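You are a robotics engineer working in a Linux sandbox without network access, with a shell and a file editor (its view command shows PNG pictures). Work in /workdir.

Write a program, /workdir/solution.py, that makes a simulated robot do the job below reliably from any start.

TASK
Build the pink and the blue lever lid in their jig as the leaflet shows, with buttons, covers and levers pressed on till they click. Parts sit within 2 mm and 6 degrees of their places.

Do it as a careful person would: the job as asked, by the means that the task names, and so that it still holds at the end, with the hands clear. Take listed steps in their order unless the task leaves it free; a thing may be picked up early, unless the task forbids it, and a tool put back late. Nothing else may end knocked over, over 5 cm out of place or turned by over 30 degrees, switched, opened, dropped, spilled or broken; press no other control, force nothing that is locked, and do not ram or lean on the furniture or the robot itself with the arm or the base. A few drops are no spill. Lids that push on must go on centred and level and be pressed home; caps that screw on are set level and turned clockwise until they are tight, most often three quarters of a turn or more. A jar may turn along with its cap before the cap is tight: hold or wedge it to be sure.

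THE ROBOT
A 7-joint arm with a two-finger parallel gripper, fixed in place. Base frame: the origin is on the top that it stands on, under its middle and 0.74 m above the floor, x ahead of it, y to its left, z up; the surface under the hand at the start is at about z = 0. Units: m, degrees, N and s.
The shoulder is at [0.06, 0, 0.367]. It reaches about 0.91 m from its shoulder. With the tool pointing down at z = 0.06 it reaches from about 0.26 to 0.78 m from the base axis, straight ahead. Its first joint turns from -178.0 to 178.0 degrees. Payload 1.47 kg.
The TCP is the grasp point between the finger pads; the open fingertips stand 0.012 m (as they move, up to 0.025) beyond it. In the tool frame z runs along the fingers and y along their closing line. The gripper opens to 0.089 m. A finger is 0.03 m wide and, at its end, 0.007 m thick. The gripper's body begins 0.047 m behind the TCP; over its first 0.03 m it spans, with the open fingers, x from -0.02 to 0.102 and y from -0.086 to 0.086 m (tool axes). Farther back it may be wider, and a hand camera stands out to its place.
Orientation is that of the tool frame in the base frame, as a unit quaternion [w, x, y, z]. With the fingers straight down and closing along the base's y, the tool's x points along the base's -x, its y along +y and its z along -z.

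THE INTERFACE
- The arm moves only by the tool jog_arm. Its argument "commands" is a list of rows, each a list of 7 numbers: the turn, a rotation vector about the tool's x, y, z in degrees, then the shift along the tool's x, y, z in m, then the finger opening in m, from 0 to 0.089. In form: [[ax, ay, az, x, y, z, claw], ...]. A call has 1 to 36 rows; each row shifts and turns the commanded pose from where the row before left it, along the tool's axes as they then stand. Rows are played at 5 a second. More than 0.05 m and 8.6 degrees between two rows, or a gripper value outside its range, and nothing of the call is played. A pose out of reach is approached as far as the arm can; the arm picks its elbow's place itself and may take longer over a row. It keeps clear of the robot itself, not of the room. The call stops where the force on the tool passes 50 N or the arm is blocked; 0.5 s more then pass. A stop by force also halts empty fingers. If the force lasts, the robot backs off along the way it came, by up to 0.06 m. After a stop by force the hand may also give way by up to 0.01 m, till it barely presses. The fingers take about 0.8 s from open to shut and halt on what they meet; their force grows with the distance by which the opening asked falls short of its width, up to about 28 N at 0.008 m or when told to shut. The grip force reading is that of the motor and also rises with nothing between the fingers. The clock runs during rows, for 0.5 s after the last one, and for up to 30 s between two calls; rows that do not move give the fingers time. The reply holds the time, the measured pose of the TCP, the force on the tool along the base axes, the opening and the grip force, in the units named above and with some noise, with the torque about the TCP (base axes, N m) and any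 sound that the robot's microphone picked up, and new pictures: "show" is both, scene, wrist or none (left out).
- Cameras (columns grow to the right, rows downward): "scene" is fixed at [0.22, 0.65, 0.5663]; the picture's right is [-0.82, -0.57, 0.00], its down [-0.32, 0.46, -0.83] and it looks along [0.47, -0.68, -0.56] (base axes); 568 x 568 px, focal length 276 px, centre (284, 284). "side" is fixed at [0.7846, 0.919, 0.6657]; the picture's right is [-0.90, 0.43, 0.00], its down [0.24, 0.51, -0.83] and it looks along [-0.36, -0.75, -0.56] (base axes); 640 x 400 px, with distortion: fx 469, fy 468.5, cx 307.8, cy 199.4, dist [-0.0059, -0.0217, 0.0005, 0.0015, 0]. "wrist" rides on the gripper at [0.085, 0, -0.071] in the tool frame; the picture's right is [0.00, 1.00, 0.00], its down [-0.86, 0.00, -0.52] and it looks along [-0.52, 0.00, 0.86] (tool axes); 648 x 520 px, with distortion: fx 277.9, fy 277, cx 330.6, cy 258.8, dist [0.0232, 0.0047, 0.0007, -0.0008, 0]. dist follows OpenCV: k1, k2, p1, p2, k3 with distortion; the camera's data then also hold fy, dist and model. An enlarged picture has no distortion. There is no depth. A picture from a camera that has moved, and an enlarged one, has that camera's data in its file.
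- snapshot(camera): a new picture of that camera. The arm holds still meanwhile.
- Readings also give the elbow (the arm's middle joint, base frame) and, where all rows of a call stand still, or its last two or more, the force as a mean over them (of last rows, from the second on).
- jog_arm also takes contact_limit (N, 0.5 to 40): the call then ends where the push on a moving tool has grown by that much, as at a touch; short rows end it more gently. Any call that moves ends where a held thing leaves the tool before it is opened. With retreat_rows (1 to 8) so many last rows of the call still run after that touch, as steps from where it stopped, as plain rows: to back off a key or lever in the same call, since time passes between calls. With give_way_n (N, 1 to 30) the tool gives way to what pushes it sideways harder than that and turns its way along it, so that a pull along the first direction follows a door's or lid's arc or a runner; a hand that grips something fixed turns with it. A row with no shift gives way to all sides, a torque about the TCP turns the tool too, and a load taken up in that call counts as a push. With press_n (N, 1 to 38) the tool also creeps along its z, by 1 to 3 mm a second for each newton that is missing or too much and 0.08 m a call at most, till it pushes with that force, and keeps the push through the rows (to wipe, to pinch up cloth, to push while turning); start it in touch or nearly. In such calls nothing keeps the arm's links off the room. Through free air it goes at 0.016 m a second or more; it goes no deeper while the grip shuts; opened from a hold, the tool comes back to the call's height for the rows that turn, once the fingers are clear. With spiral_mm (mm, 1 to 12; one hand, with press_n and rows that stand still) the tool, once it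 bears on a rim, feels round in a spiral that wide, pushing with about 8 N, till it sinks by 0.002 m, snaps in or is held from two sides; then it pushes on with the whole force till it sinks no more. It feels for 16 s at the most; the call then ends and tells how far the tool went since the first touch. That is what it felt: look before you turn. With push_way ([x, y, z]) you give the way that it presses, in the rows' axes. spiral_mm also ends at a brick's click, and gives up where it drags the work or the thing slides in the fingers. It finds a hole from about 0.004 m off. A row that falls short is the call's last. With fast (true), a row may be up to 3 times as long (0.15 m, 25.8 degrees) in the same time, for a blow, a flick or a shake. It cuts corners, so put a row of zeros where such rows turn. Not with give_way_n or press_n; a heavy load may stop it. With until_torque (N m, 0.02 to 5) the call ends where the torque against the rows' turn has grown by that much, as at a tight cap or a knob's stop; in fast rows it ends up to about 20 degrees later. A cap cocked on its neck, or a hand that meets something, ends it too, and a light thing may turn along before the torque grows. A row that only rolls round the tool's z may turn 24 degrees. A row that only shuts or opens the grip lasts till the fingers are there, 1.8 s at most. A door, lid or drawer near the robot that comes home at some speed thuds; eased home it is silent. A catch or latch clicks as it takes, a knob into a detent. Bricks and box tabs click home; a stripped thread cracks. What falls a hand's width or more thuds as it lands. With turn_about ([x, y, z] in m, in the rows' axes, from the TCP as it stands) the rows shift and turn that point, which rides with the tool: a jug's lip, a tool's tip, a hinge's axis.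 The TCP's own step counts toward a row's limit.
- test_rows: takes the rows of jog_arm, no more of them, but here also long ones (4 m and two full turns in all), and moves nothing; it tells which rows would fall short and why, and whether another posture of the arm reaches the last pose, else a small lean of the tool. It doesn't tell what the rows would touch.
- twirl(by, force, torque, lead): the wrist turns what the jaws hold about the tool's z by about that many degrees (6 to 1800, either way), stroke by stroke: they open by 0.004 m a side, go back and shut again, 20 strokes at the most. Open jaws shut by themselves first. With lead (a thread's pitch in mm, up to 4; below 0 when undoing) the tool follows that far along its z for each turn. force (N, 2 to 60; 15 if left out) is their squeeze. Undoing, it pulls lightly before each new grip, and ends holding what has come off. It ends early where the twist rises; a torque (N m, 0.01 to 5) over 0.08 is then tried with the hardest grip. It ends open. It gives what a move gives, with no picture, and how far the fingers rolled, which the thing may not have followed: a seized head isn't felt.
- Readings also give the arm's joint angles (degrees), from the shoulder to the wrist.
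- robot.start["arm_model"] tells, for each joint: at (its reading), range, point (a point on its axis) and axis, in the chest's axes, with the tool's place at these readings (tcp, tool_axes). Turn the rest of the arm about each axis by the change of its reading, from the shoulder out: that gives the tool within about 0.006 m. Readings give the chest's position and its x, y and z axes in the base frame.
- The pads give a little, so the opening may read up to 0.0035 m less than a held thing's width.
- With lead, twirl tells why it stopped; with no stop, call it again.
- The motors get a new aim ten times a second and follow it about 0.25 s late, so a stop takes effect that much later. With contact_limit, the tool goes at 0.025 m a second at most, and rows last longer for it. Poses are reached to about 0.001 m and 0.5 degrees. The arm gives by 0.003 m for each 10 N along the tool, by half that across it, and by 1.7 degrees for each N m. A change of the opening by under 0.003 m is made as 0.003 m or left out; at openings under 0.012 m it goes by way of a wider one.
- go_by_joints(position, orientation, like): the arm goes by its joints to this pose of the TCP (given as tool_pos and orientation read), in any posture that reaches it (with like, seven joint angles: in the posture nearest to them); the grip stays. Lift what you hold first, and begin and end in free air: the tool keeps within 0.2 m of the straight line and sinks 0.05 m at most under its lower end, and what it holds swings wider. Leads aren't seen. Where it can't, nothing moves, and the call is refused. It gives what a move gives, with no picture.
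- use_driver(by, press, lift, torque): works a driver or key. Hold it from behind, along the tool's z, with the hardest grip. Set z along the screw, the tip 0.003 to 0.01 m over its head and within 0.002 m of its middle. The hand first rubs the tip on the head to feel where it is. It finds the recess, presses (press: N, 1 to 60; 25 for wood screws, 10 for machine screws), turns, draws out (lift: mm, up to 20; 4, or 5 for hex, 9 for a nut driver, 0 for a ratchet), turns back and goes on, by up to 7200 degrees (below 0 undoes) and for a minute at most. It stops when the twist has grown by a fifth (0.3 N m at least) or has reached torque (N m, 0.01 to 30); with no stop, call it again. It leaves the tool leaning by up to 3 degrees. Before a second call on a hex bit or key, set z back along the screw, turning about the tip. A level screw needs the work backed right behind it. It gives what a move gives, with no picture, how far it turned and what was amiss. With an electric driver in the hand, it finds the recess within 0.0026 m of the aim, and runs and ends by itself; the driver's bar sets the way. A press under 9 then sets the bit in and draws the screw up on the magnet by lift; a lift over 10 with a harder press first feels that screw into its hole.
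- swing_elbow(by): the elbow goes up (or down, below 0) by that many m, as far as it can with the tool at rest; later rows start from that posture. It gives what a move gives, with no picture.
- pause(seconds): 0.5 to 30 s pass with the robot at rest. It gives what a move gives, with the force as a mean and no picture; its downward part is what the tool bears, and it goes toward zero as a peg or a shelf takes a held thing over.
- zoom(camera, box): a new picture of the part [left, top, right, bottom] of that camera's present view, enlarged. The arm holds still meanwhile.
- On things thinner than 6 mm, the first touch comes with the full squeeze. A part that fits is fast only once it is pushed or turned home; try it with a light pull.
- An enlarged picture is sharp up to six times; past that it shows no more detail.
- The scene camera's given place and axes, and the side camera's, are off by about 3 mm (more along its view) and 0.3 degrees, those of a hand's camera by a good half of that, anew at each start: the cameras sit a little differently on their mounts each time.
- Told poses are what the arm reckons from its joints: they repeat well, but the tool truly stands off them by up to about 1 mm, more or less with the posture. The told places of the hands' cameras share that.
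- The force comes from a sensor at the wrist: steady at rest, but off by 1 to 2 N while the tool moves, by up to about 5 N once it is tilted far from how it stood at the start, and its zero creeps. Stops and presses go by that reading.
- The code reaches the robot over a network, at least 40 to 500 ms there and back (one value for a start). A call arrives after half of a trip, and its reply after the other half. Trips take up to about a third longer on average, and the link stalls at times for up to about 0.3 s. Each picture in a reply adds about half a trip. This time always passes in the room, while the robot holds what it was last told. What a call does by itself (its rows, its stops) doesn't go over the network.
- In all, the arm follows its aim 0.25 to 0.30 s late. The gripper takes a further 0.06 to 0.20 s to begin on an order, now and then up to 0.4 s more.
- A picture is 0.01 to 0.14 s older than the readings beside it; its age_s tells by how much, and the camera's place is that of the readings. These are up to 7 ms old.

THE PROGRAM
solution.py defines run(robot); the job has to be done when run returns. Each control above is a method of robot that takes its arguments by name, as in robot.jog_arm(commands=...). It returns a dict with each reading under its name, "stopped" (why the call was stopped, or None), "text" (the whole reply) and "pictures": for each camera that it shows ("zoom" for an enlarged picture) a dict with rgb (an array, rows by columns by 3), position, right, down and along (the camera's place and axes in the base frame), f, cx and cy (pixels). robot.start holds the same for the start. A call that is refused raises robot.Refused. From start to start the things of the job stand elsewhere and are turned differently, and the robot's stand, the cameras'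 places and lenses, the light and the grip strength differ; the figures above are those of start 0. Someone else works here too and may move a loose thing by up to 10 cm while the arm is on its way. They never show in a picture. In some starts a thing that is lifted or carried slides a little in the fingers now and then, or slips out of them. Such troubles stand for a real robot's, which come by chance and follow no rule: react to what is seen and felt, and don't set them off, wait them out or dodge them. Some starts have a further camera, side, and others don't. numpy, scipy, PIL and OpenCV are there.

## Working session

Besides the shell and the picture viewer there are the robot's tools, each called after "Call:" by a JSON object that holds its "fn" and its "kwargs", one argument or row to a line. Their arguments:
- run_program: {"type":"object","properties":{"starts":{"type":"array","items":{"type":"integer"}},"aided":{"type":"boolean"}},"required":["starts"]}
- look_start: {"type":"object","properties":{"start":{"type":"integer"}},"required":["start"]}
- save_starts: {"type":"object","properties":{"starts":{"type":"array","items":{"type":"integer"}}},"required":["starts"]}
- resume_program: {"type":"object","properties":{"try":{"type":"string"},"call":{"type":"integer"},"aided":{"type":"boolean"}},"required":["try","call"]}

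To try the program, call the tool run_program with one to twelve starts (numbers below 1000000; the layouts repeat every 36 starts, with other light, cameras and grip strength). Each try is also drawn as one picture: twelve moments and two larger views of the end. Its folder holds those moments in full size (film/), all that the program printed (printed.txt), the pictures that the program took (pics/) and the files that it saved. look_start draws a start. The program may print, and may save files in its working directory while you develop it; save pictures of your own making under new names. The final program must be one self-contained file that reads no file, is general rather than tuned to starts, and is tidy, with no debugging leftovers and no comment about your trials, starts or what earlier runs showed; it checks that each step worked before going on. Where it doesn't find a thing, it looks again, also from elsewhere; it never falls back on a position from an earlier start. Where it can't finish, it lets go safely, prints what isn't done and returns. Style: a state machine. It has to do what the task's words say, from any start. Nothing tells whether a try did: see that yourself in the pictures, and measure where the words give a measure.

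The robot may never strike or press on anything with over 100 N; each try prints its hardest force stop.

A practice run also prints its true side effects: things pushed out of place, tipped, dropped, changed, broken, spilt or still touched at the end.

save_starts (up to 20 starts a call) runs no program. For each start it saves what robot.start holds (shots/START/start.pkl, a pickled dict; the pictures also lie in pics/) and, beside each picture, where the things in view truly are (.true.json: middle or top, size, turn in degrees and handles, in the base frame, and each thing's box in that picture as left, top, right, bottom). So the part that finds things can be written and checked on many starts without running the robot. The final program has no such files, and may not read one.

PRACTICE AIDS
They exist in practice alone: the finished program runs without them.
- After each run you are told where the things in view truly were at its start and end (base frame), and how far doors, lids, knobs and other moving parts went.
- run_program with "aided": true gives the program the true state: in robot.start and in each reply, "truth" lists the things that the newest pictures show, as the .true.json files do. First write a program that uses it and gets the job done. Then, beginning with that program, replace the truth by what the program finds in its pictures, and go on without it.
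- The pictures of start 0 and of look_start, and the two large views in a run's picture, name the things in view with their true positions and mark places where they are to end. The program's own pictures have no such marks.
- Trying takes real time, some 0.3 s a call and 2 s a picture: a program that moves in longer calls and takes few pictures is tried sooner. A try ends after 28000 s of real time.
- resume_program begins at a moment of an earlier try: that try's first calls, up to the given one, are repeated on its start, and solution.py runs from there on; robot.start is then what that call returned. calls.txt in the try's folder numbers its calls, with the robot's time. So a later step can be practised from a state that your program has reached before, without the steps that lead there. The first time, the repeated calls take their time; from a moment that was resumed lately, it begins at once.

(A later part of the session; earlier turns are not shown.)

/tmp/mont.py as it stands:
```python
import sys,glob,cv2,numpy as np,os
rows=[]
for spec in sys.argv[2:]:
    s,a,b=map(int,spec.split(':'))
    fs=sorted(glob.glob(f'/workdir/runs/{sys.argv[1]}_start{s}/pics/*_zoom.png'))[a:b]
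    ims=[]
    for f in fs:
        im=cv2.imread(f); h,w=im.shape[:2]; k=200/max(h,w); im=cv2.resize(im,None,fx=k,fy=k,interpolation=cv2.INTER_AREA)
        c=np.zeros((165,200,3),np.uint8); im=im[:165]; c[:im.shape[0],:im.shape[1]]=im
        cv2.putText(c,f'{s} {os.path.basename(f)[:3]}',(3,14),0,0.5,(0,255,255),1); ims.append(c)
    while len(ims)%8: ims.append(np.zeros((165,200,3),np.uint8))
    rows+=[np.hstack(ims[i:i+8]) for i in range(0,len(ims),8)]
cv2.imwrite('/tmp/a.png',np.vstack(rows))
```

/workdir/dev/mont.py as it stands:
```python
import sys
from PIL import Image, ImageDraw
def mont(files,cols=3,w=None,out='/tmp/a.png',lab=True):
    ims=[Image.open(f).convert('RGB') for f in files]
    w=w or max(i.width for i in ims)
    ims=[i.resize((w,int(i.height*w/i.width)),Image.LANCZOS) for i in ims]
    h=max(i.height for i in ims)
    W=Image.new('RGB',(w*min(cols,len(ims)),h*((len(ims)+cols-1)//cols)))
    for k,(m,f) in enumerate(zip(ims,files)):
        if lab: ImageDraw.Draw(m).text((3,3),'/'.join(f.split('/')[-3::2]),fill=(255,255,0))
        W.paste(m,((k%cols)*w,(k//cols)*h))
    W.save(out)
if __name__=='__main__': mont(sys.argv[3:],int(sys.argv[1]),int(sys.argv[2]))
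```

View /tmp/a.png

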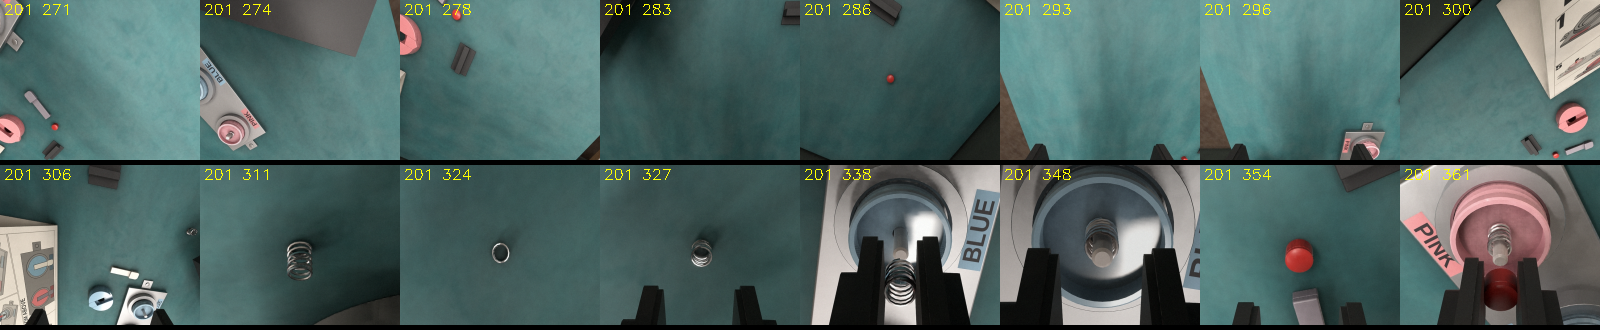

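Call:
{"fn": "run_program", "kwargs": {
  "starts": [209,210,211,212,213,214,215,216,217,218,219,220]
}}

```text
start 209: the program ran to its end; ended at 786 s after 459 calls; force stops 0; side effects: none; picture: runs/099_start209/film.png
truly, at the start (base frame, m): lid valve middle [0.464, 0.048, 0.023], turned 133.0 degrees; valve seal middle [0.43, 0.3, 0.006], turned -173.0 degrees; lid stopper middle [0.545, 0.146, 0.012], turned 167.0 degrees; valve spring middle [0.612, 0.204, 0.008], turned -169.0 degrees; lid valve middle [0.343, -0.099, 0.023], turned -164.0 degrees; valve seal middle [0.327, -0.25, 0.006], turned -69.0 degrees; lid stopper middle [0.409, -0.013, 0.012], turned 93.0 degrees; valve spring middle [0.2, -0.227, 0.008], turned -90.0 degrees; valve button middle [0.608, 0.054, 0.006], turned -137.0 degrees; lid cover middle [0.569, 0.341, 0.014], turned -77.0 degrees; lid lever middle [0.657, 0.276, 0.005], turned 134.0 degrees; valve button middle [0.242, -0.023, 0.006], turned -117.0 degrees; lid cover middle [0.364, -0.354, 0.014], turned -151.0 degrees; lid lever middle [0.209, -0.006, 0.005], turned -6.0 degrees; leaflet middle [0.593, -0.155, 0.133], turned -135.0 degrees
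truly, at the end (base frame, m): lid valve middle [0.41, 0.106, 0.035], turned 148.0 degrees; valve seal middle [0.41, 0.106, 0.022], turned 159.0 degrees; lid stopper middle [0.409, 0.106, 0.032], turned 171.0 degrees; valve spring middle [0.41, 0.106, 0.041], turned -171.0 degrees; lid valve middle [0.332, 0.029, 0.035], turned -137.0 degrees; valve seal middle [0.333, 0.028, 0.022], turned -22.0 degrees; lid stopper middle [0.332, 0.029, 0.032], turned 97.0 degrees; valve spring middle [0.332, 0.029, 0.041], turned -30.0 degrees; valve button middle [0.332, 0.029, 0.056], turned -132.0 degrees; lid cover middle [0.411, 0.105, 0.052], turned -46.0 degrees; lid lever middle [0.396, 0.12, 0.063], turned -46.0 degrees; valve button middle [0.41, 0.106, 0.056], turned -89.0 degrees; lid cover middle [0.333, 0.027, 0.052], turned -46.0 degrees; lid lever middle [0.319, 0.043, 0.063], turned -46.0 degrees; leaflet middle [0.593, -0.155, 0.133], turned -135.0 degrees
cover of the blue lid: there is no free way to it
Both lids are built.

start 210: the program ran to its end; ended at 609 s after 451 calls; force stops 0; side effects: none; picture: runs/099_start210/film.png
truly, at the start (base frame, m): lid valve middle [0.504, -0.01, 0.023], turned -175.0 degrees; valve seal middle [0.69, 0.289, 0.006], turned -99.0 degrees; lid stopper middle [0.503, 0.12, 0.012], turned 139.0 degrees; valve spring middle [0.491, 0.305, 0.008], turned 134.0 degrees; lid valve middle [0.6, 0.051, 0.023], turned -145.0 degrees; valve seal middle [0.256, -0.183, 0.006], turned -75.0 degrees; lid stopper middle [0.335, -0.08, 0.012], turned -153.0 degrees; valve spring middle [0.295, -0.13, 0.008], turned -139.0 degrees; valve button middle [0.414, 0.233, 0.006], turned 103.0 degrees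; lid cover middle [0.597, 0.163, 0.014], turned -57.0 degrees; lid lever middle [0.467, 0.193, 0.005], turned -142.0 degrees; lid cover middle [0.349, -0.307, 0.014], turned 149.0 degrees; lid lever middle [0.396, -0.025, 0.005], turned -105.0 degrees; leaflet middle [0.593, -0.155, 0.133], turned -135.0 degrees
truly, at the end (base frame, m): lid valve middle [0.41, 0.106, 0.035], turned -158.0 degrees; valve seal middle [0.333, 0.028, 0.022], turned -117.0 degrees; lid stopper middle [0.409, 0.106, 0.032], turned 143.0 degrees; valve spring middle [0.332, 0.029, 0.041], turned 97.0 degrees; lid valve middle [0.332, 0.028, 0.035], turned -143.0 degrees; valve seal middle [0.409, 0.106, 0.022], turned -18.0 degrees; lid stopper middle [0.332, 0.029, 0.032], turned -128.0 degrees; valve spring middle [0.409, 0.106, 0.041], turned -100.0 degrees; valve button middle [0.41, 0.106, 0.056], turned 88.0 degrees; lid cover middle [0.411, 0.105, 0.052], turned -46.0 degrees; lid lever middle [0.396, 0.12, 0.063], turned -46.0 degrees; lid cover middle [0.334, 0.028, 0.052], turned -45.0 degrees; lid lever middle [0.319, 0.043, 0.063], turned -45.0 degrees; leaflet middle [0.593, -0.155, 0.133], turned -135.0 degrees
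Both lids are built.

start 211: the program ran to its end; ended at 812 s after 480 calls; force stops 0; side effects: none; picture: runs/099_start211/film.png
truly, at the start (base frame, m): lid valve middle [0.596, 0.484, 0.023], turned 168.0 degrees; valve seal middle [0.512, 0.334, 0.006], turned -31.0 degrees; lid stopper middle [0.475, 0.073, 0.012], turned -36.0 degrees; valve spring middle [0.67, 0.214, 0.008], turned -31.0 degrees; lid valve middle [0.253, 0.09, 0.023], turned -29.0 degrees; valve seal middle [0.36, 0.031, 0.006], turned -34.0 degrees; lid stopper middle [0.546, 0.123, 0.012], turned 31.0 degrees; valve spring middle [0.401, -0.167, 0.008], turned -77.0 degrees; valve button middle [0.737, 0.201, 0.006], turned 20.0 degrees; lid cover middle [0.401, 0.341, 0.014], turned -155.0 degrees; lid lever middle [0.767, 0.314, 0.005], turned -91.0 degrees; valve button middle [0.343, -0.177, 0.006], turned -74.0 degrees; lid cover middle [0.396, -0.055, 0.014], turned 69.0 degrees; lid lever middle [0.296, -0.034, 0.005], turned -130.0 degrees; leaflet middle [0.628, -0.049, 0.133], turned -135.0 degrees
truly, at the end (base frame, m): lid valve middle [0.368, 0.135, 0.035], turned 156.0 degrees; valve seal middle [0.368, 0.135, 0.022], turned -44.0 degrees; lid stopper middle [0.444, 0.212, 0.032], turned -23.0 degrees; valve spring middle [0.445, 0.212, 0.041], turned -21.0 degrees; lid valve middle [0.445, 0.212, 0.035], turned -23.0 degrees; valve seal middle [0.445, 0.212, 0.022], turned -7.0 degrees; lid stopper middle [0.367, 0.135, 0.032], turned 35.0 degrees; valve button middle [0.445, 0.212, 0.056], turned 37.0 degrees; lid cover middle [0.446, 0.211, 0.052], turned -46.0 degrees; lid lever middle [0.431, 0.226, 0.063], turned -45.0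 degrees; valve button middle [0.368, 0.135, 0.056], turned -19.0 degrees; lid cover middle [0.369, 0.133, 0.052], turned -44.0 degrees; lid lever middle [0.353, 0.148, 0.063], turned -44.0 degrees; leaflet middle [0.628, -0.049, 0.133], turned -135.0 degrees
Both lids are built.

start 212: the program ran to its end; ended at 789 s after 533 calls; force stops 0; side effects: none; picture: runs/099_start212/film.png
truly, at the start (base frame, m): lid valve middle [0.54, 0.195, 0.023], turned -44.0 degrees; valve seal middle [0.516, 0.348, 0.006], turned -11.0 degrees; lid stopper middle [0.625, 0.507, 0.012], turned -84.0 degrees; valve spring middle [0.584, 0.247, 0.008], turned 135.0 degrees; lid valve middle [0.348, -0.151, 0.023], turned 121.0 degrees; valve seal middle [0.154, -0.084, 0.006], turned -54.0 degrees; lid stopper middle [0.271, -0.036, 0.012], turned -123.0 degrees; valve spring middle [0.377, -0.002, 0.008], turned -48.0 degrees; valve button middle [0.591, 0.305, 0.006], turned 18.0 degrees; lid cover middle [0.463, 0.13, 0.014], turned -152.0 degrees; lid lever middle [0.737, 0.404, 0.005], turned 121.0 degrees; valve button middle [0.423, 0.009, 0.006], turned 67.0 degrees; lid cover middle [0.207, 0.109, 0.014], turned -176.0 degrees; lid lever middle [0.382, 0.139, 0.005], turned -144.0 degrees; leaflet middle [0.595, -0.002, 0.133], turned -133.0 degrees
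truly, at the end (base frame, m): lid valve middle [0.41, 0.248, 0.035], turned -25.0 degrees; valve seal middle [0.41, 0.248, 0.022], turned -11.0 degrees; lid stopper middle [0.409, 0.248, 0.032], turned -87.0 degrees; valve spring middle [0.332, 0.169, 0.041], turned 141.0 degrees; lid valve middle [0.332, 0.17, 0.035], turned -160.0 degrees; valve seal middle [0.332, 0.17, 0.022], turned -91.0 degrees; lid stopper middle [0.332, 0.17, 0.032], turned -77.0 degrees; valve spring middle [0.41, 0.248, 0.041], turned -10.0 degrees; valve button middle [0.332, 0.17, 0.056], turned 24.0 degrees; lid cover middle [0.411, 0.246, 0.052], turned -46.0 degrees; lid lever middle [0.395, 0.261, 0.063], turned -45.0 degrees; valve button middle [0.41, 0.248, 0.056], turned 104.0 degrees; lid cover middle [0.333, 0.168, 0.052], turned -44.0 degrees; lid lever middle [0.318, 0.183, 0.063], turned -44.0 degrees; leaflet middle [0.595, -0.002, 0.133], turned -133.0 degrees
valve of the blue lid: it is no longer where it was
lever of the blue lid: it did not click
Both lids are built.

start 213: the program ran to its end; ended at 679 s after 510 calls; force stops 0; side effects: none; picture: runs/099_start213/film.png
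truly, at the start (base frame, m): lid valve middle [0.567, -0.32, 0.023], turned -162.0 degrees; valve seal middle [0.422, -0.364, 0.006], turned -100.0 degrees; lid stopper middle [0.493, -0.367, 0.012], turned 148.0 degrees; valve spring middle [0.552, -0.383, 0.008], turned 70.0 degrees; lid valve middle [0.339, -0.363, 0.023], turned -157.0 degrees; valve seal middle [0.095, -0.244, 0.006], turned -34.0 degrees; lid stopper middle [0.189, -0.242, 0.012], turned 118.0 degrees; valve spring middle [0.265, -0.362, 0.008], turned 81.0 degrees; valve button middle [0.611, -0.401, 0.006], turned 165.0 degrees; lid cover middle [0.651, -0.172, 0.014], turned 115.0 degrees; lid lever middle [0.427, -0.45, 0.005], turned 168.0 degrees; valve button middle [0.042, -0.31, 0.006], turned -142.0 degrees; lid cover middle [0.15, -0.413, 0.014], turned -165.0 degrees; lid lever middle [0.059, -0.513, 0.005], turned -135.0 degrees; leaflet middle [0.36, -0.579, 0.133], turned 180.0 degrees
truly, at the end (base frame, m): lid valve middle [0.305, -0.265, 0.035], turned 179.0 degrees; valve seal middle [0.414, -0.265, 0.022], turned -88.0 degrees; lid stopper middle [0.414, -0.264, 0.032], turned 154.0 degrees; valve spring middle [0.305, -0.265, 0.041], turned 57.0 degrees; lid valve middle [0.414, -0.264, 0.035], turned -136.0 degrees; valve seal middle [0.305, -0.265, 0.022], turned -3.0 degrees; lid stopper middle [0.306, -0.264, 0.032], turned 128.0 degrees; valve spring middle [0.414, -0.264, 0.041], turned 99.0 degrees; valve button middle [0.414, -0.264, 0.056], turned 165.0 degrees; lid cover middle [0.414, -0.266, 0.052], turned -90.0 degrees; lid lever middle [0.414, -0.245, 0.063], turned -90.0 degrees; valve button middle [0.305, -0.265, 0.056], turned -106.0 degrees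; lid cover middle [0.306, -0.266, 0.052], turned -90.0 degrees; lid lever middle [0.305, -0.245, 0.063], turned -89.0 degrees; leaflet middle [0.36, -0.579, 0.133], turned 180.0 degrees
button of the blue lid: the fingers did not close on it
button of the blue lid: it is no longer where it was
lever of the pink lid: it did not click
Both lids are built.

start 214: the program ran to its end; ended at 653 s after 490 calls; force stops 0; side effects: none; picture: runs/099_start214/film.png
truly, at the start (base frame, m): lid valve middle [0.813, 0.278, 0.023], turned 153.0 degrees; valve seal middle [0.56, 0.009, 0.006], turned -55.0 degrees; lid stopper middle [0.669, 0.209, 0.012], turned -52.0 degrees; valve spring middle [0.624, 0.049, 0.008], turned 100.0 degrees; lid valve middle [0.394, -0.081, 0.023], turned 83.0 degrees; valve seal middle [0.46, -0.055, 0.006], turned -148.0 degrees; lid stopper middle [0.644, 0.104, 0.012], turned 42.0 degrees; valve spring middle [0.428, -0.118, 0.008], turned 88.0 degrees; valve button middle [0.582, 0.124, 0.006], turned -126.0 degrees; lid cover middle [0.499, 0.247, 0.014], turned 34.0 degrees; lid lever middle [0.589, -0.017, 0.005], turned -90.0 degrees; valve button middle [0.484, -0.008, 0.006], turned 89.0 degrees; lid cover middle [0.38, -0.179, 0.014], turned -140.0 degrees; lid lever middle [0.237, -0.336, 0.005], turned -146.0 degrees; leaflet middle [0.628, -0.19, 0.133], turned -135.0 degrees
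truly, at the end (base frame, m): lid valve middle [0.367, -0.007, 0.035], turned -161.0 degrees; valve seal middle [0.367, -0.007, 0.022], turned -61.0 degrees; lid stopper middle [0.445, 0.071, 0.032], turned -58.0 degrees; valve spring middle [0.366, -0.007, 0.041], turned 96.0 degrees; lid valve middle [0.445, 0.07, 0.035], turned 111.0 degrees; valve seal middle [0.445, 0.07, 0.022], turned -131.0 degrees; lid stopper middle [0.367, -0.007, 0.032], turned 24.0 degrees; valve spring middle [0.445, 0.071, 0.041], turned 112.0 degrees; valve button middle [0.367, -0.007, 0.056], turned -142.0 degrees; lid cover middle [0.446, 0.069, 0.052], turned -46.0 degrees; lid lever middle [0.431, 0.084, 0.063], turned -45.0 degrees; valve button middle [0.445, 0.07, 0.056], turned 106.0 degrees; lid cover middle [0.368, -0.008, 0.052], turned -47.0 degrees; lid lever middle [0.354, 0.008, 0.063], turned -47.0 degrees; leaflet middle [0.628, -0.19, 0.133], turned -135.0 degrees
lever of the pink lid: it did not click
lever of the blue lid: it did not click
Both lids are built.

start 215: the program ran to its end; ended at 765 s after 501 calls; force stops 0; side effects: none; picture: runs/099_start215/film.png
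truly, at the start (base frame, m): lid valve middle [0.433, 0.476, 0.023], turned -139.0 degrees; valve seal middle [0.289, 0.649, 0.006], turned -37.0 degrees; lid stopper middle [0.143, 0.605, 0.012], turned 170.0 degrees; valve spring middle [0.306, 0.599, 0.008], turned 52.0 degrees; lid valve middle [0.43, 0.4, 0.023], turned 56.0 degrees; valve seal middle [0.27, 0.117, 0.006], turned -111.0 degrees; lid stopper middle [0.416, 0.308, 0.012], turned 48.0 degrees; valve spring middle [0.493, 0.017, 0.008], turned -82.0 degrees; valve button middle [0.351, 0.456, 0.006], turned -123.0 degrees; lid cover middle [0.403, 0.574, 0.014], turned 30.0 degrees; lid lever middle [0.392, 0.714, 0.005], turned 142.0 degrees; valve button middle [0.349, 0.214, 0.006], turned -35.0 degrees; lid cover middle [0.412, 0.137, 0.014], turned -91.0 degrees; lid lever middle [0.277, 0.211, 0.005], turned 73.0 degrees; leaflet middle [0.579, 0.36, 0.133], turned -90.0 degrees
truly, at the end (base frame, m): lid valve middle [0.264, 0.305, 0.035], turned -135.0 degrees; valve seal middle [0.264, 0.304, 0.022], turned -44.0 degrees; lid stopper middle [0.264, 0.415, 0.032], turned 150.0 degrees; valve spring middle [0.265, 0.415, 0.041], turned 49.0 degrees; lid valve middle [0.264, 0.415, 0.035], turned 77.0 degrees; valve seal middle [0.264, 0.415, 0.022], turned -76.0 degrees; lid stopper middle [0.264, 0.305, 0.032], turned 73.0 degrees; valve spring middle [0.264, 0.304, 0.041], turned -25.0 degrees; valve button middle [0.264, 0.415, 0.056], turned -113.0 degrees; lid cover middle [0.266, 0.415, 0.052], turned -1.0 degrees; lid lever middle [0.245, 0.415, 0.063], turned -1.0 degrees; valve button middle [0.264, 0.305, 0.056], turned -13.0 degrees; lid cover middle [0.266, 0.305,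 0.052], turned 0.0 degrees; lid lever middle [0.245, 0.304, 0.063], turned 1.0 degrees; leaflet middle [0.579, 0.36, 0.133], turned -90.0 degrees
lever of the pink lid: it did not click
lever of the blue lid: it did not click
Both lids are built.

start 216: the program ran to its end; ended at 751 s after 532 calls; force stops 0; side effects: none; picture: runs/099_start216/film.png
truly, at the start (base frame, m): lid valve middle [0.65, 0.378, 0.023], turned -139.0 degrees; valve seal middle [0.38, 0.101, 0.006], turned 64.0 degrees; lid stopper middle [0.519, 0.257, 0.012], turned 29.0 degrees; valve spring middle [0.729, 0.387, 0.008], turned 50.0 degrees; lid valve middle [0.511, 0.139, 0.023], turned -179.0 degrees; valve seal middle [0.432, 0.152, 0.006], turned -2.0 degrees; lid stopper middle [0.333, -0.265, 0.012], turned -71.0 degrees; valve spring middle [0.289, 0.047, 0.008], turned -4.0 degrees; valve button middle [0.484, 0.306, 0.006], turned 60.0 degrees; lid cover middle [0.762, 0.223, 0.014], turned -172.0 degrees; lid lever middle [0.555, 0.38, 0.005], turned -49.0 degrees; valve button middle [0.439, 0.02, 0.006], turned -149.0 degrees; lid cover middle [0.323, -0.031, 0.014], turned 142.0 degrees; lid lever middle [0.466, 0.062, 0.005], turned -44.0 degrees
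truly, at the end (base frame, m): lid valve middle [0.332, 0.17, 0.035], turned -145.0 degrees; valve seal middle [0.331, 0.17, 0.022], turned 74.0 degrees; lid stopper middle [0.409, 0.247, 0.032], turned 32.0 degrees; valve spring middle [0.332, 0.17, 0.041], turned -85.0 degrees; lid valve middle [0.409, 0.247, 0.035], turned -153.0 degrees; valve seal middle [0.409, 0.247, 0.022], turned 15.0 degrees; lid stopper middle [0.331, 0.17, 0.032], turned 0.0 degrees; valve spring middle [0.41, 0.247, 0.041], turned 20.0 degrees; valve button middle [0.409, 0.247, 0.056], turned 60.0 degrees; lid cover middle [0.411, 0.246, 0.052], turned -47.0 degrees; lid lever middle [0.396, 0.261, 0.063], turned -46.0 degrees; valve button middle [0.332, 0.17, 0.056], turned -124.0 degrees; lid cover middle [0.333, 0.169, 0.052], turned -45.0 degrees; lid lever middle [0.317, 0.184, 0.063], turned -45.0 degrees; leaflet middle [0.593, -0.013, 0.133], turned -135.0 degrees
valve of the blue lid: the fingers did not close on it
valve of the blue lid: it is no longer where it was
lever of the pink lid: it did not click
Both lids are built.

start 217: the program ran to its end; ended at 952 s after 591 calls; force stops 0; side effects: none; picture: runs/099_start217/film.png
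truly, at the start (base frame, m): lid valve middle [0.403, 0.577, 0.023], turned 159.0 degrees; valve seal middle [0.423, 0.427, 0.006], turned 51.0 degrees; lid stopper middle [0.341, 0.461, 0.012], turned -25.0 degrees; valve spring middle [0.442, 0.711, 0.008], turned -91.0 degrees; lid valve middle [0.339, 0.203, 0.023], turned 123.0 degrees; valve seal middle [0.347, 0.013, 0.006], turned -146.0 degrees; lid stopper middle [0.43, 0.247, 0.012], turned 110.0 degrees; valve spring middle [0.412, 0.328, 0.008], turned -145.0 degrees; valve button middle [0.32, 0.601, 0.006], turned -166.0 degrees; lid cover middle [0.141, 0.633, 0.014], turned 80.0 degrees; lid lever middle [0.238, 0.539, 0.005], turned 115.0 degrees; valve button middle [0.556, -0.01, 0.006], turned 137.0 degrees; lid cover middle [0.254, 0.075, 0.014], turned 21.0 degrees; lid lever middle [0.444, 0.035, 0.008], turned -83.0 degrees
truly, at the end (base frame, m): lid valve middle [0.264, 0.305, 0.035], turned 157.0 degrees; valve seal middle [0.265, 0.415, 0.022], turned 61.0 degrees; lid stopper middle [0.265, 0.414, 0.032], turned -14.0 degrees; valve spring middle [0.264, 0.306, 0.041], turned 157.0 degrees; lid valve middle [0.265, 0.415, 0.035], turned 154.0 degrees; valve seal middle [0.264, 0.305, 0.022], turned -100.0 degrees; lid stopper middle [0.264, 0.306, 0.032], turned 135.0 degrees; valve spring middle [0.265, 0.415, 0.041], turned -121.0 degrees; valve button middle [0.265, 0.415, 0.056], turned -162.0 degrees; lid cover middle [0.267, 0.414, 0.052], turned -1.0 degrees; lid lever middle [0.245, 0.415, 0.063], turned -1.0 degrees; valve button middle [0.264, 0.305, 0.056], turned -45.0 degrees; lid cover middle [0.266, 0.306, 0.052], turned -1.0 degrees; lid lever middle [0.244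, 0.306, 0.063], turned -1.0 degrees; leaflet middle [0.578, 0.398, 0.133], turned -90.0 degrees
stopper of the blue lid: a move ended early (stopped in row 1: the held thing left the tool; the commanded pose is now the measured one)
spring of the blue lid: it slipped out of the fingers
button of the blue lid: a move ended early (the held thing left the tool; the commanded pose is now the measured one)
lever of the pink lid: it did not click
Both lids are built.

start 218: the program ran to its end; ended at 666 s after 453 calls; force stops 0; side effects: none; picture: runs/099_start218/film.png
truly, at the start (base frame, m): lid valve middle [0.69, 0.204, 0.023], turned 62.0 degrees; valve seal middle [0.377, 0.192, 0.006], turned -124.0 degrees; lid stopper middle [0.597, 0.29, 0.012], turned -170.0 degrees; valve spring middle [0.567, -0.03, 0.008], turned -35.0 degrees; lid valve middle [0.441, -0.087, 0.023], turned 110.0 degrees; valve seal middle [0.506, -0.038, 0.006], turned -163.0 degrees; lid stopper middle [0.388, -0.184, 0.012], turned 161.0 degrees; valve spring middle [0.363, -0.115, 0.008], turned 15.0 degrees; valve button middle [0.609, 0.073, 0.006], turned -57.0 degrees; lid cover middle [0.756, 0.005, 0.014], turned -109.0 degrees; lid lever middle [0.472, 0.129, 0.005], turned 69.0 degrees; lid cover middle [0.306, -0.267, 0.014], turned 143.0 degrees; lid lever middle [0.261, -0.318, 0.018], turned -45.0 degrees; leaflet middle [0.593, -0.225, 0.133], turned -135.0 degrees
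truly, at the end (base frame, m): lid valve middle [0.332, -0.042, 0.035], turned 40.0 degrees; valve seal middle [0.331, -0.042, 0.022], turned -167.0 degrees; lid stopper middle [0.409, 0.035, 0.032], turned 163.0 degrees; valve spring middle [0.332, -0.043, 0.041], turned -43.0 degrees; lid valve middle [0.409, 0.035, 0.035], turned 124.0 degrees; valve seal middle [0.409, 0.035, 0.022], turned -146.0 degrees; lid stopper middle [0.332, -0.043, 0.032], turned -174.0 degrees; valve spring middle [0.409, 0.036, 0.041], turned 31.0 degrees; valve button middle [0.409, 0.035, 0.056], turned -64.0 degrees; lid cover middle [0.411, 0.034, 0.052], turned -45.0 degrees; lid lever middle [0.396, 0.049, 0.063], turned -45.0 degrees; lid cover middle [0.333, -0.044, 0.052], turned -47.0 degrees; lid lever middle [0.319, -0.028, 0.063], turned -47.0 degrees; leaflet middle [0.593, -0.225, 0.133], turned -135.0 degrees
lever of the pink lid: it did not click
Both lids are built.

start 219: the program ran to its end; ended at 846 s after 486 calls; force stops 0; side effects: none; picture: runs/099_start219/film.png
truly, at the start (base frame, m): lid valve middle [0.654, 0.371, 0.023], turned -8.0 degrees; valve seal middle [0.522, 0.195, 0.006], turned 137.0 degrees; lid stopper middle [0.564, 0.04, 0.012], turned 2.0 degrees; valve spring middle [0.622, 0.14, 0.008], turned -156.0 degrees; lid valve middle [0.509, -0.031, 0.023], turned 104.0 degrees; valve seal middle [0.438, -0.169, 0.006], turned 13.0 degrees; lid stopper middle [0.374, -0.123, 0.012], turned -46.0 degrees; valve spring middle [0.279, 0.043, 0.008], turned -74.0 degrees; valve button middle [0.845, 0.064, 0.006], turned 88.0 degrees; lid cover middle [0.558, 0.307, 0.014], turned -76.0 degrees; lid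 lever middle [0.734, 0.212, 0.005], turned -3.0 degrees; valve button middle [0.341, -0.414, 0.006], turned -177.0 degrees; lid cover middle [0.381, -0.253, 0.014], turned -109.0 degrees; lid lever middle [0.343, -0.347, 0.005], turned 150.0 degrees
truly, at the end (base frame, m): lid valve middle [0.368, -0.007, 0.035], turned -44.0 degrees; valve seal middle [0.446, 0.07, 0.022], turned 118.0 degrees; lid stopper middle [0.446, 0.071, 0.032], turned 5.0 degrees; valve spring middle [0.369, -0.007, 0.041], turned -176.0 degrees; lid valve middle [0.446, 0.071, 0.035], turned 113.0 degrees; valve seal middle [0.368, -0.007, 0.022], turned 40.0 degrees; lid stopper middle [0.368, -0.007, 0.032], turned -27.0 degrees; valve spring middle [0.446, 0.071, 0.041], turned -82.0 degrees; valve button middle [0.446, 0.071, 0.056], turned 56.0 degrees; lid cover middle [0.447, 0.069, 0.052], turned -45.0 degrees; lid lever middle [0.432, 0.084, 0.063], turned -45.0 degrees; lid cover middle [0.37, -0.008, 0.052], turned -45.0 degrees; lid lever middle [0.355, 0.007, 0.063], turned -45.0 degrees; leaflet middle [0.679, -0.142, 0.133], turned -136.0 degrees
lever of the blue lid: a move ended early (the held thing left the tool; the commanded pose is now the measured one)
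Both lids are built.

start 220: the program ran to its end; ended at 654 s after 468 calls; force stops 0; side effects: none; picture: runs/099_start220/film.png
truly, at the start (base frame, m): lid valve middle [0.367, -0.339, 0.023], turned -120.0 degrees; valve seal middle [0.444, -0.061, 0.006], turned 158.0 degrees; lid stopper middle [0.474, -0.331, 0.012], turned -103.0 degrees; valve spring middle [0.478, -0.259, 0.008], turned -40.0 degrees; lid valve middle [0.104, -0.164, 0.023], turned 121.0 degrees; valve seal middle [0.267, -0.304, 0.006], turned -123.0 degrees; lid stopper middle [0.193, -0.324, 0.012], turned -170.0 degrees; valve spring middle [0.124, -0.225, 0.008], turned 92.0 degrees; valve button middle [0.751, -0.306, 0.006], turned -37.0 degrees; lid cover middle [0.59, -0.201, 0.014], turned -44.0 degrees; lid lever middle [0.265, -0.368, 0.005], turned 75.0 degrees; valve button middle [0.08, -0.288, 0.006], turned -13.0 degrees; lid cover middle [0.097, -0.352, 0.014], turned -175.0 degrees; lid lever middle [0.019, -0.393, 0.006], turned -110.0 degrees; leaflet middle [0.31, -0.529, 0.133], turned 180.0 degrees
truly, at the end (base frame, m): lid valve middle [0.365, -0.215, 0.035], turned -111.0 degrees; valve seal middle [0.255, -0.216, 0.022], turned 116.0 degrees; lid stopper middle [0.365, -0.214, 0.032], turned -105.0 degrees; valve spring middle [0.365, -0.214, 0.041], turned -47.0 degrees; lid valve middle [0.255, -0.216, 0.035], turned 157.0 degrees; valve seal middle [0.365, -0.215, 0.022], turned -104.0 degrees; lid stopper middle [0.255, -0.216, 0.032], turned -152.0 degrees; valve spring middle [0.255, -0.216, 0.041], turned 118.0 degrees; valve button middle [0.255, -0.216, 0.056], turned -58.0 degrees; lid cover middle [0.365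, -0.216, 0.052], turned -90.0 degrees; lid lever middle [0.364, -0.195, 0.063], turned -90.0 degrees; valve button middle [0.365, -0.215, 0.056], turned 41.0 degrees; lid cover middle [0.255, -0.218, 0.052], turned -91.0 degrees; lid lever middle [0.255, -0.196, 0.063], turned -90.0 degrees; leaflet middle [0.31, -0.529, 0.133], turned 180.0 degrees
Both lids are built.
```

```bash
cd /workdir; for r in 085 092 095 098 099; do echo $r $(cat runs/${r}_start*/printed.txt | grep -c "lever.*did not click") of $(ls -d runs/${r}_start* | wc -l); done; grep -n "did not click" -B40 -A12 dev/src/i_job.py | sed -n 1,200p
```

```text
085 1 of 12
092 3 of 12
095 1 of 12
098 0 of 12
099 9 of 12
417-    def release(self):
418-        self.arm.grip(self.hold.grip.width + 7)
419-        self.pilot.load = None
420-        self.arm.go(raised(self.arm.aim, 50))
421-        return self.verify
422-
423-    def verify(self):
424-        """Sees whether the part sits in its place."""
425-        stage, seat, kind = self.stage, self.seat(), KINDS[self.stage.part]
426-        self.part = Thing(kind.name, kind.shape, seat, 0.8)
427-        self.last_place = self.part.middle
428-        view = self.eye.look(self.part.corners + 12 * CUBE[:, None])
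429-        spread = (1, 1, 0.5, 0.5, 4 if kind.name == "lever" else 0.5, 0 if kind.is_round else 2)
430-        found = fit(kind.shape, seat, [view], spread, self.room.screens(), axes=seat)
431-        note('seated', show(inverse(seat) @ found.pose), '%.2f %d' % found[1:])  #dbg
432-        if found.support < (0.36 if kind.name == "lever" else 0.15):  # the empty slot has edges like the lever's
433-            raise Trouble("it is not in its place")
434-        self.part.pose = frame(place_of(found.pose) * (1, 1, 0) + Z * stage.seat, Z * heading_of(found.pose[:3, 0]))
435-        self.built[self.colour][kind.name] = self.part
436-        self.room.fixed.append(self.part)
437-        return self.press if stage.pressed_at and self.arm.clicks == self.clicks_before else self.next_step
438-
439-    def press(self):
440-        """Presses with the shut fingers, harder and harder, till the part clicks; each time a little elsewhere."""
441-        arm, part = self.arm, self.part
442-        touch = self.planner.pressing(part, self.stage.pressed_at + 1.5 * ROUND_ABOUT[1 + self.presses % 6])
443-        self.pilot.travel(raised(touch, 20), 0)
444-        arm.centre(touch, 0.8)
445-        idle = arm.force
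446-        arm.feel(raised(arm.aim, -26), 3)
447-        most = min(35 + 4 * self.presses, 45)
448-        self.presses += 1
449-        for _ in range(18):
450-            push = arm.force - idle
451-            step = frame((0.12 * push[0], 0.12 * push[1], -1.3))  # giving way to the side keeps the push straight
452-            if arm.clicks > self.clicks_before or push[2] > most or not arm.play([step @ arm.aim]):
453-                break
454-        note('pressed', arm.clicks - self.clicks_before, 'force %.1f' % (arm.force[2] - idle[2]), show(inverse(touch) @ arm.pose)[:3])  #dbg
455-        arm.go(raised(touch, 35))
456-        if arm.clicks == self.clicks_before:
457:            raise Trouble("it did not click")
458-        return self.next_step
459-
460-    def next_step(self):
461-        self.steps.pop(0)
462-        self.troubles = self.set_downs = self.presses = self.planner.leeway = 0
463-        self.shunned = []
464-        return self.choose if self.steps else self.finish
465-
466-    # Ending, and getting out of trouble
467-
468-    def finish(self):
469-        """Draws the hand clear and looks whether covers and levers still are as they belong."""
```

```bash
cd /workdir; tail -75 runs/099_start214/calls.txt | cut -c1-260
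```

```text
416 572.8 s jog_arm
417 573.6 s jog_arm
418 574.4 s jog_arm
419 575.2 s jog_arm
420 576.1 s jog_arm
421 576.9 s jog_arm
422 577.7 s jog_arm
423 578.5 s jog_arm
424 579.3 s jog_arm
425 580.3 s jog_arm
426 581.7 s jog_arm
427 584.0 s go_by_joints
428 585.0 s jog_arm
429 586.0 s pause
430 586.1 s zoom
431 588.1 s jog_arm
432 589.1 s pause
433 589.2 s zoom
434 591.1 s jog_arm
435 592.0 s jog_arm
436 595.2 s jog_arm
437 596.4 s jog_arm
438 597.4 s jog_arm
439 598.5 s jog_arm
440 600.8 s go_by_joints
441 601.9 s pause
442 602.0 s zoom
443 603.1 s jog_arm
444 604.0 s jog_arm
445 606.0 s jog_arm
446 608.2 s jog_arm
447 609.4 s jog_arm
448 610.7 s jog_arm
449 612.0 s jog_arm
450 613.0 s jog_arm
451 614.1 s pause
452 614.1 s zoom
453 615.5 s jog_arm
454 618.0 s go_by_joints
455 618.8 s jog_arm
456 621.0 s jog_arm
457 621.9 s jog_arm
458 622.7 s jog_arm
459 623.5 s jog_arm
460 624.3 s jog_arm
461 625.1 s jog_arm
462 626.0 s jog_arm
463 626.8 s jog_arm
464 627.6 s jog_arm
465 628.4 s jog_arm
466 629.2 s jog_arm
467 630.0 s jog_arm
468 631.1 s jog_arm
469 632.1 s pause
470 633.5 s jog_arm
471 634.6 s pause
472 634.7 s zoom
473 636.2 s jog_arm
474 638.4 s jog_arm
475 639.2 s jog_arm
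476 640.0 s jog_arm
477 640.9 s jog_arm
478 641.7 s jog_arm
479 642.5 s jog_arm
480 643.3 s jog_arm
481 644.1 s jog_arm
482 644.9 s jog_arm
483 645.9 s jog_arm
484 647.0 s jog_arm
485 648.0 s jog_arm
486 649.1 s pause
487 649.2 s zoom
488 651.5 s go_by_joints
489 652.6 s pause
490 652.7 s zoom
```

```bash
cd /workdir; grep -H "did not click" runs/0[7-9]*_start*/printed.txt | sed 's/runs\///; s/\/printed.txt//' | awk -F'[_:]' '{s=$2; sub("start","",s); print $1, s, "layout", s%36, $3}' | sort -k4n | head -60; echo; grep -h "^pressed\| pressed " runs/095_start*/log.txt | head -80
```

```text
099 216 layout 0 lever of the pink lid
091 109 layout 1 lever of the blue lid
091 109 layout 1 lever of the pink lid
099 217 layout 1 lever of the pink lid
099 218 layout 2 lever of the pink lid
083 147 layout 3 lever of the blue lid
074 5 layout 5 lever of the blue lid
074 5 layout 5 lever of the blue lid
074 5 layout 5 lever of the blue lid
074 5 layout 5 lever of the blue lid
074 5 layout 5 lever of the blue lid
074 5 layout 5 lever of the blue lid
074 5 layout 5 lever of the blue lid
092 185 layout 5 lever of the blue lid
092 187 layout 7 lever of the pink lid
084 153 layout 9 lever of the blue lid
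073 120 layout 12 cover of the blue lid
084 156 layout 12 lever of the blue lid
095 156 layout 12 lever of the blue lid
084 158 layout 14 lever of the pink lid
092 196 layout 16 lever of the blue lid
071 92 layout 20 it did not click
073 128 layout 20 lever of the blue lid
077 130 layout 22 lever of the pink lid
077 130 layout 22 lever of the pink lid
077 130 layout 22 lever of the pink lid
077 130 layout 22 lever of the pink lid
077 130 layout 22 lever of the pink lid
077 130 layout 22 lever of the pink lid
077 130 layout 22 lever of the pink lid
077 134 layout 26 lever of the pink lid
085 172 layout 28 lever of the blue lid
077 138 layout 30 lever of the pink lid
077 138 layout 30 lever of the pink lid
077 138 layout 30 lever of the pink lid
077 138 layout 30 lever of the pink lid
077 138 layout 30 lever of the pink lid
077 138 layout 30 lever of the pink lid
077 138 layout 30 lever of the pink lid
080 138 layout 30 lever of the blue lid
080 138 layout 30 lever of the pink lid
099 212 layout 32 lever of the blue lid
099 213 layout 33 lever of the pink lid
083 142 layout 34 lever of the pink lid
091 178 layout 34 lever of the blue lid
091 178 layout 34 lever of the pink lid
099 214 layout 34 lever of the blue lid
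099 214 layout 34 lever of the pink lid
083 143 layout 35 cover of the blue lid
083 143 layout 35 lever of the pink lid
099 215 layout 35 lever of the blue lid
099 215 layout 35 lever of the pink lid

pressed 1 force 27.1 [ 1.  -0.1  0.7]
pressed 1 force 31.5 [ 1.  -0.5  1. ]
pressed 1 force 21.5 [ 0.1 -0.1 -0.4]
pressed 1 force 5.5 [-0.1 -0.3 -0.5]
pressed 1 force 30.3 [ 1.3  0.6 -0.9]
pressed 0 force 35.5 [ 0.6  0.  -1. ]
pressed 1 force 27.7 [ 0.8  0.9 -1. ]
pressed 1 force 28.0 [0.7 1.4 0.4]
pressed 1 force 14.5 [0.6 0.1 0.2]
pressed 1 force -0.4 [-0.1 -0.8 -1.5]
pressed 1 force 21.0 [2.2 0.  2. ]
pressed 1 force 29.4 [ 0.7  0.8 -1.3]
pressed 1 force 21.8 [ 0.5  0.3 -1. ]
pressed 1 force 28.0 [ 0.7 -1.7  0.7]
pressed 1 force 24.3 [-0.4 -1.2  0.9]
pressed 1 force 5.6 [ 0.  -0.  -0.7]
pressed 1 force 17.9 [ 0.1 -0.  -0.6]
pressed 1 force 21.0 [ 0.4 -1.1 -1.1]
pressed 1 force 23.5 [ 0.4 -0.3 -1.2]
pressed 1 force 26.7 [ 0.2 -1.7  1.1]
pressed 1 force 27.1 [ 0.3 -1.1  0.9]
pressed 1 force 18.8 [ 0.1 -0.1 -0.5]
pressed 1 force 6.0 [ 0.1  0.3 -0.5]
pressed 1 force 18.1 [-0.2  0.3 -1. ]
pressed 1 force 21.9 [ 0.5  0.8 -0.6]
pressed 1 force 27.6 [1.4 0.6 0.8]
pressed 1 force 16.2 [0.6 0.8 0.5]
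pressed 1 force 11.2 [ 0.7  0.1 -0.8]
pressed 1 force 19.2 [ 0.8 -0.3 -0.5]
pressed 1 force 14.4 [ 1.   0.4 -1.2]
pressed 1 force -0.4 [ 0.5  0.3 -2. ]
pressed 1 force 17.8 [-0.1 -0.8  0.6]
pressed 1 force 16.6 [-0.3 -1.4  0.7]
pressed 1 force 26.9 [-0.4 -0.1 -0.3]
pressed 1 force 13.4 [ 0.1 -0.1 -0.5]
pressed 1 force 14.0 [ 0.6  0.8 -1. ]
pressed 1 force 12.4 [ 0.4  0.6 -0.9]
pressed 1 force 20.4 [-1.   1.8  1.4]
pressed 1 force 19.6 [0.7 0.4 0.8]
pressed 1 force 12.6 [ 1.  -0.2  0.7]
pressed 1 force 19.0 [-0.4  0.3 -0.3]
pressed 1 force 21.2 [-0.4  0.1 -0.3]
pressed 1 force 23.3 [-0.   0.9 -0.8]
pressed 1 force 10.2 [-0.   1.1 -1. ]
pressed 1 force 23.2 [0.6 0.5 0.6]
pressed 1 force 14.7 [0.4 0.1 0.5]
pressed 1 force 19.1 [ 0.3 -0.3 -0.5]
pressed 1 force 20.9 [-0.2  0.2 -0.5]
pressed 1 force 17.9 [ 0.3  0.5 -1.2]
pressed 1 force 15.2 [-0.   0.8 -1.1]
pressed 1 force 13.9 [-0.3 -1.9  0.5]
pressed 1 force 22.1 [-1.1 -0.8  0.7]
pressed 1 force 23.2 [ 0.3  0.8 -0.7]
pressed 1 force 14.7 [ 0.5  0.2 -0.7]
pressed 1 force 20.7 [ 0.9  0.7 -1.1]
pressed 1 force 15.5 [ 0.6  0.6 -1.2]
pressed 1 force 26.9 [-0.1  0.3  1.3]
pressed 1 force 25.6 [ 0.  -0.3  1.1]
pressed 1 force 19.9 [ 0.   0.  -0.1]
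pressed 1 force 18.0 [ 0.2  0.2 -0.3]
pressed 1 force 26.9 [ 1.   0.6 -0.4]
pressed 1 force 30.7 [ 0.5  0.4 -0.5]
pressed 1 force 15.8 [ 0.5 -1.   0.1]
pressed 1 force 18.2 [ 1.  -0.9  0.4]
pressed 1 force 12.1 [ 0.1  0.1 -0.8]
pressed 1 force 19.7 [ 0.2 -0.4 -0.5]
pressed 1 force 12.6 [-0.2  0.5 -1.2]
pressed 1 force 28.0 [ 0.7  0.6 -1.3]
```

```bash
cd /workdir; python3 /tmp/mont.py 099 210:-28:-12 211:-36:-20 218:-28:-12 219:-28:-12
```

```text
(no output)
```

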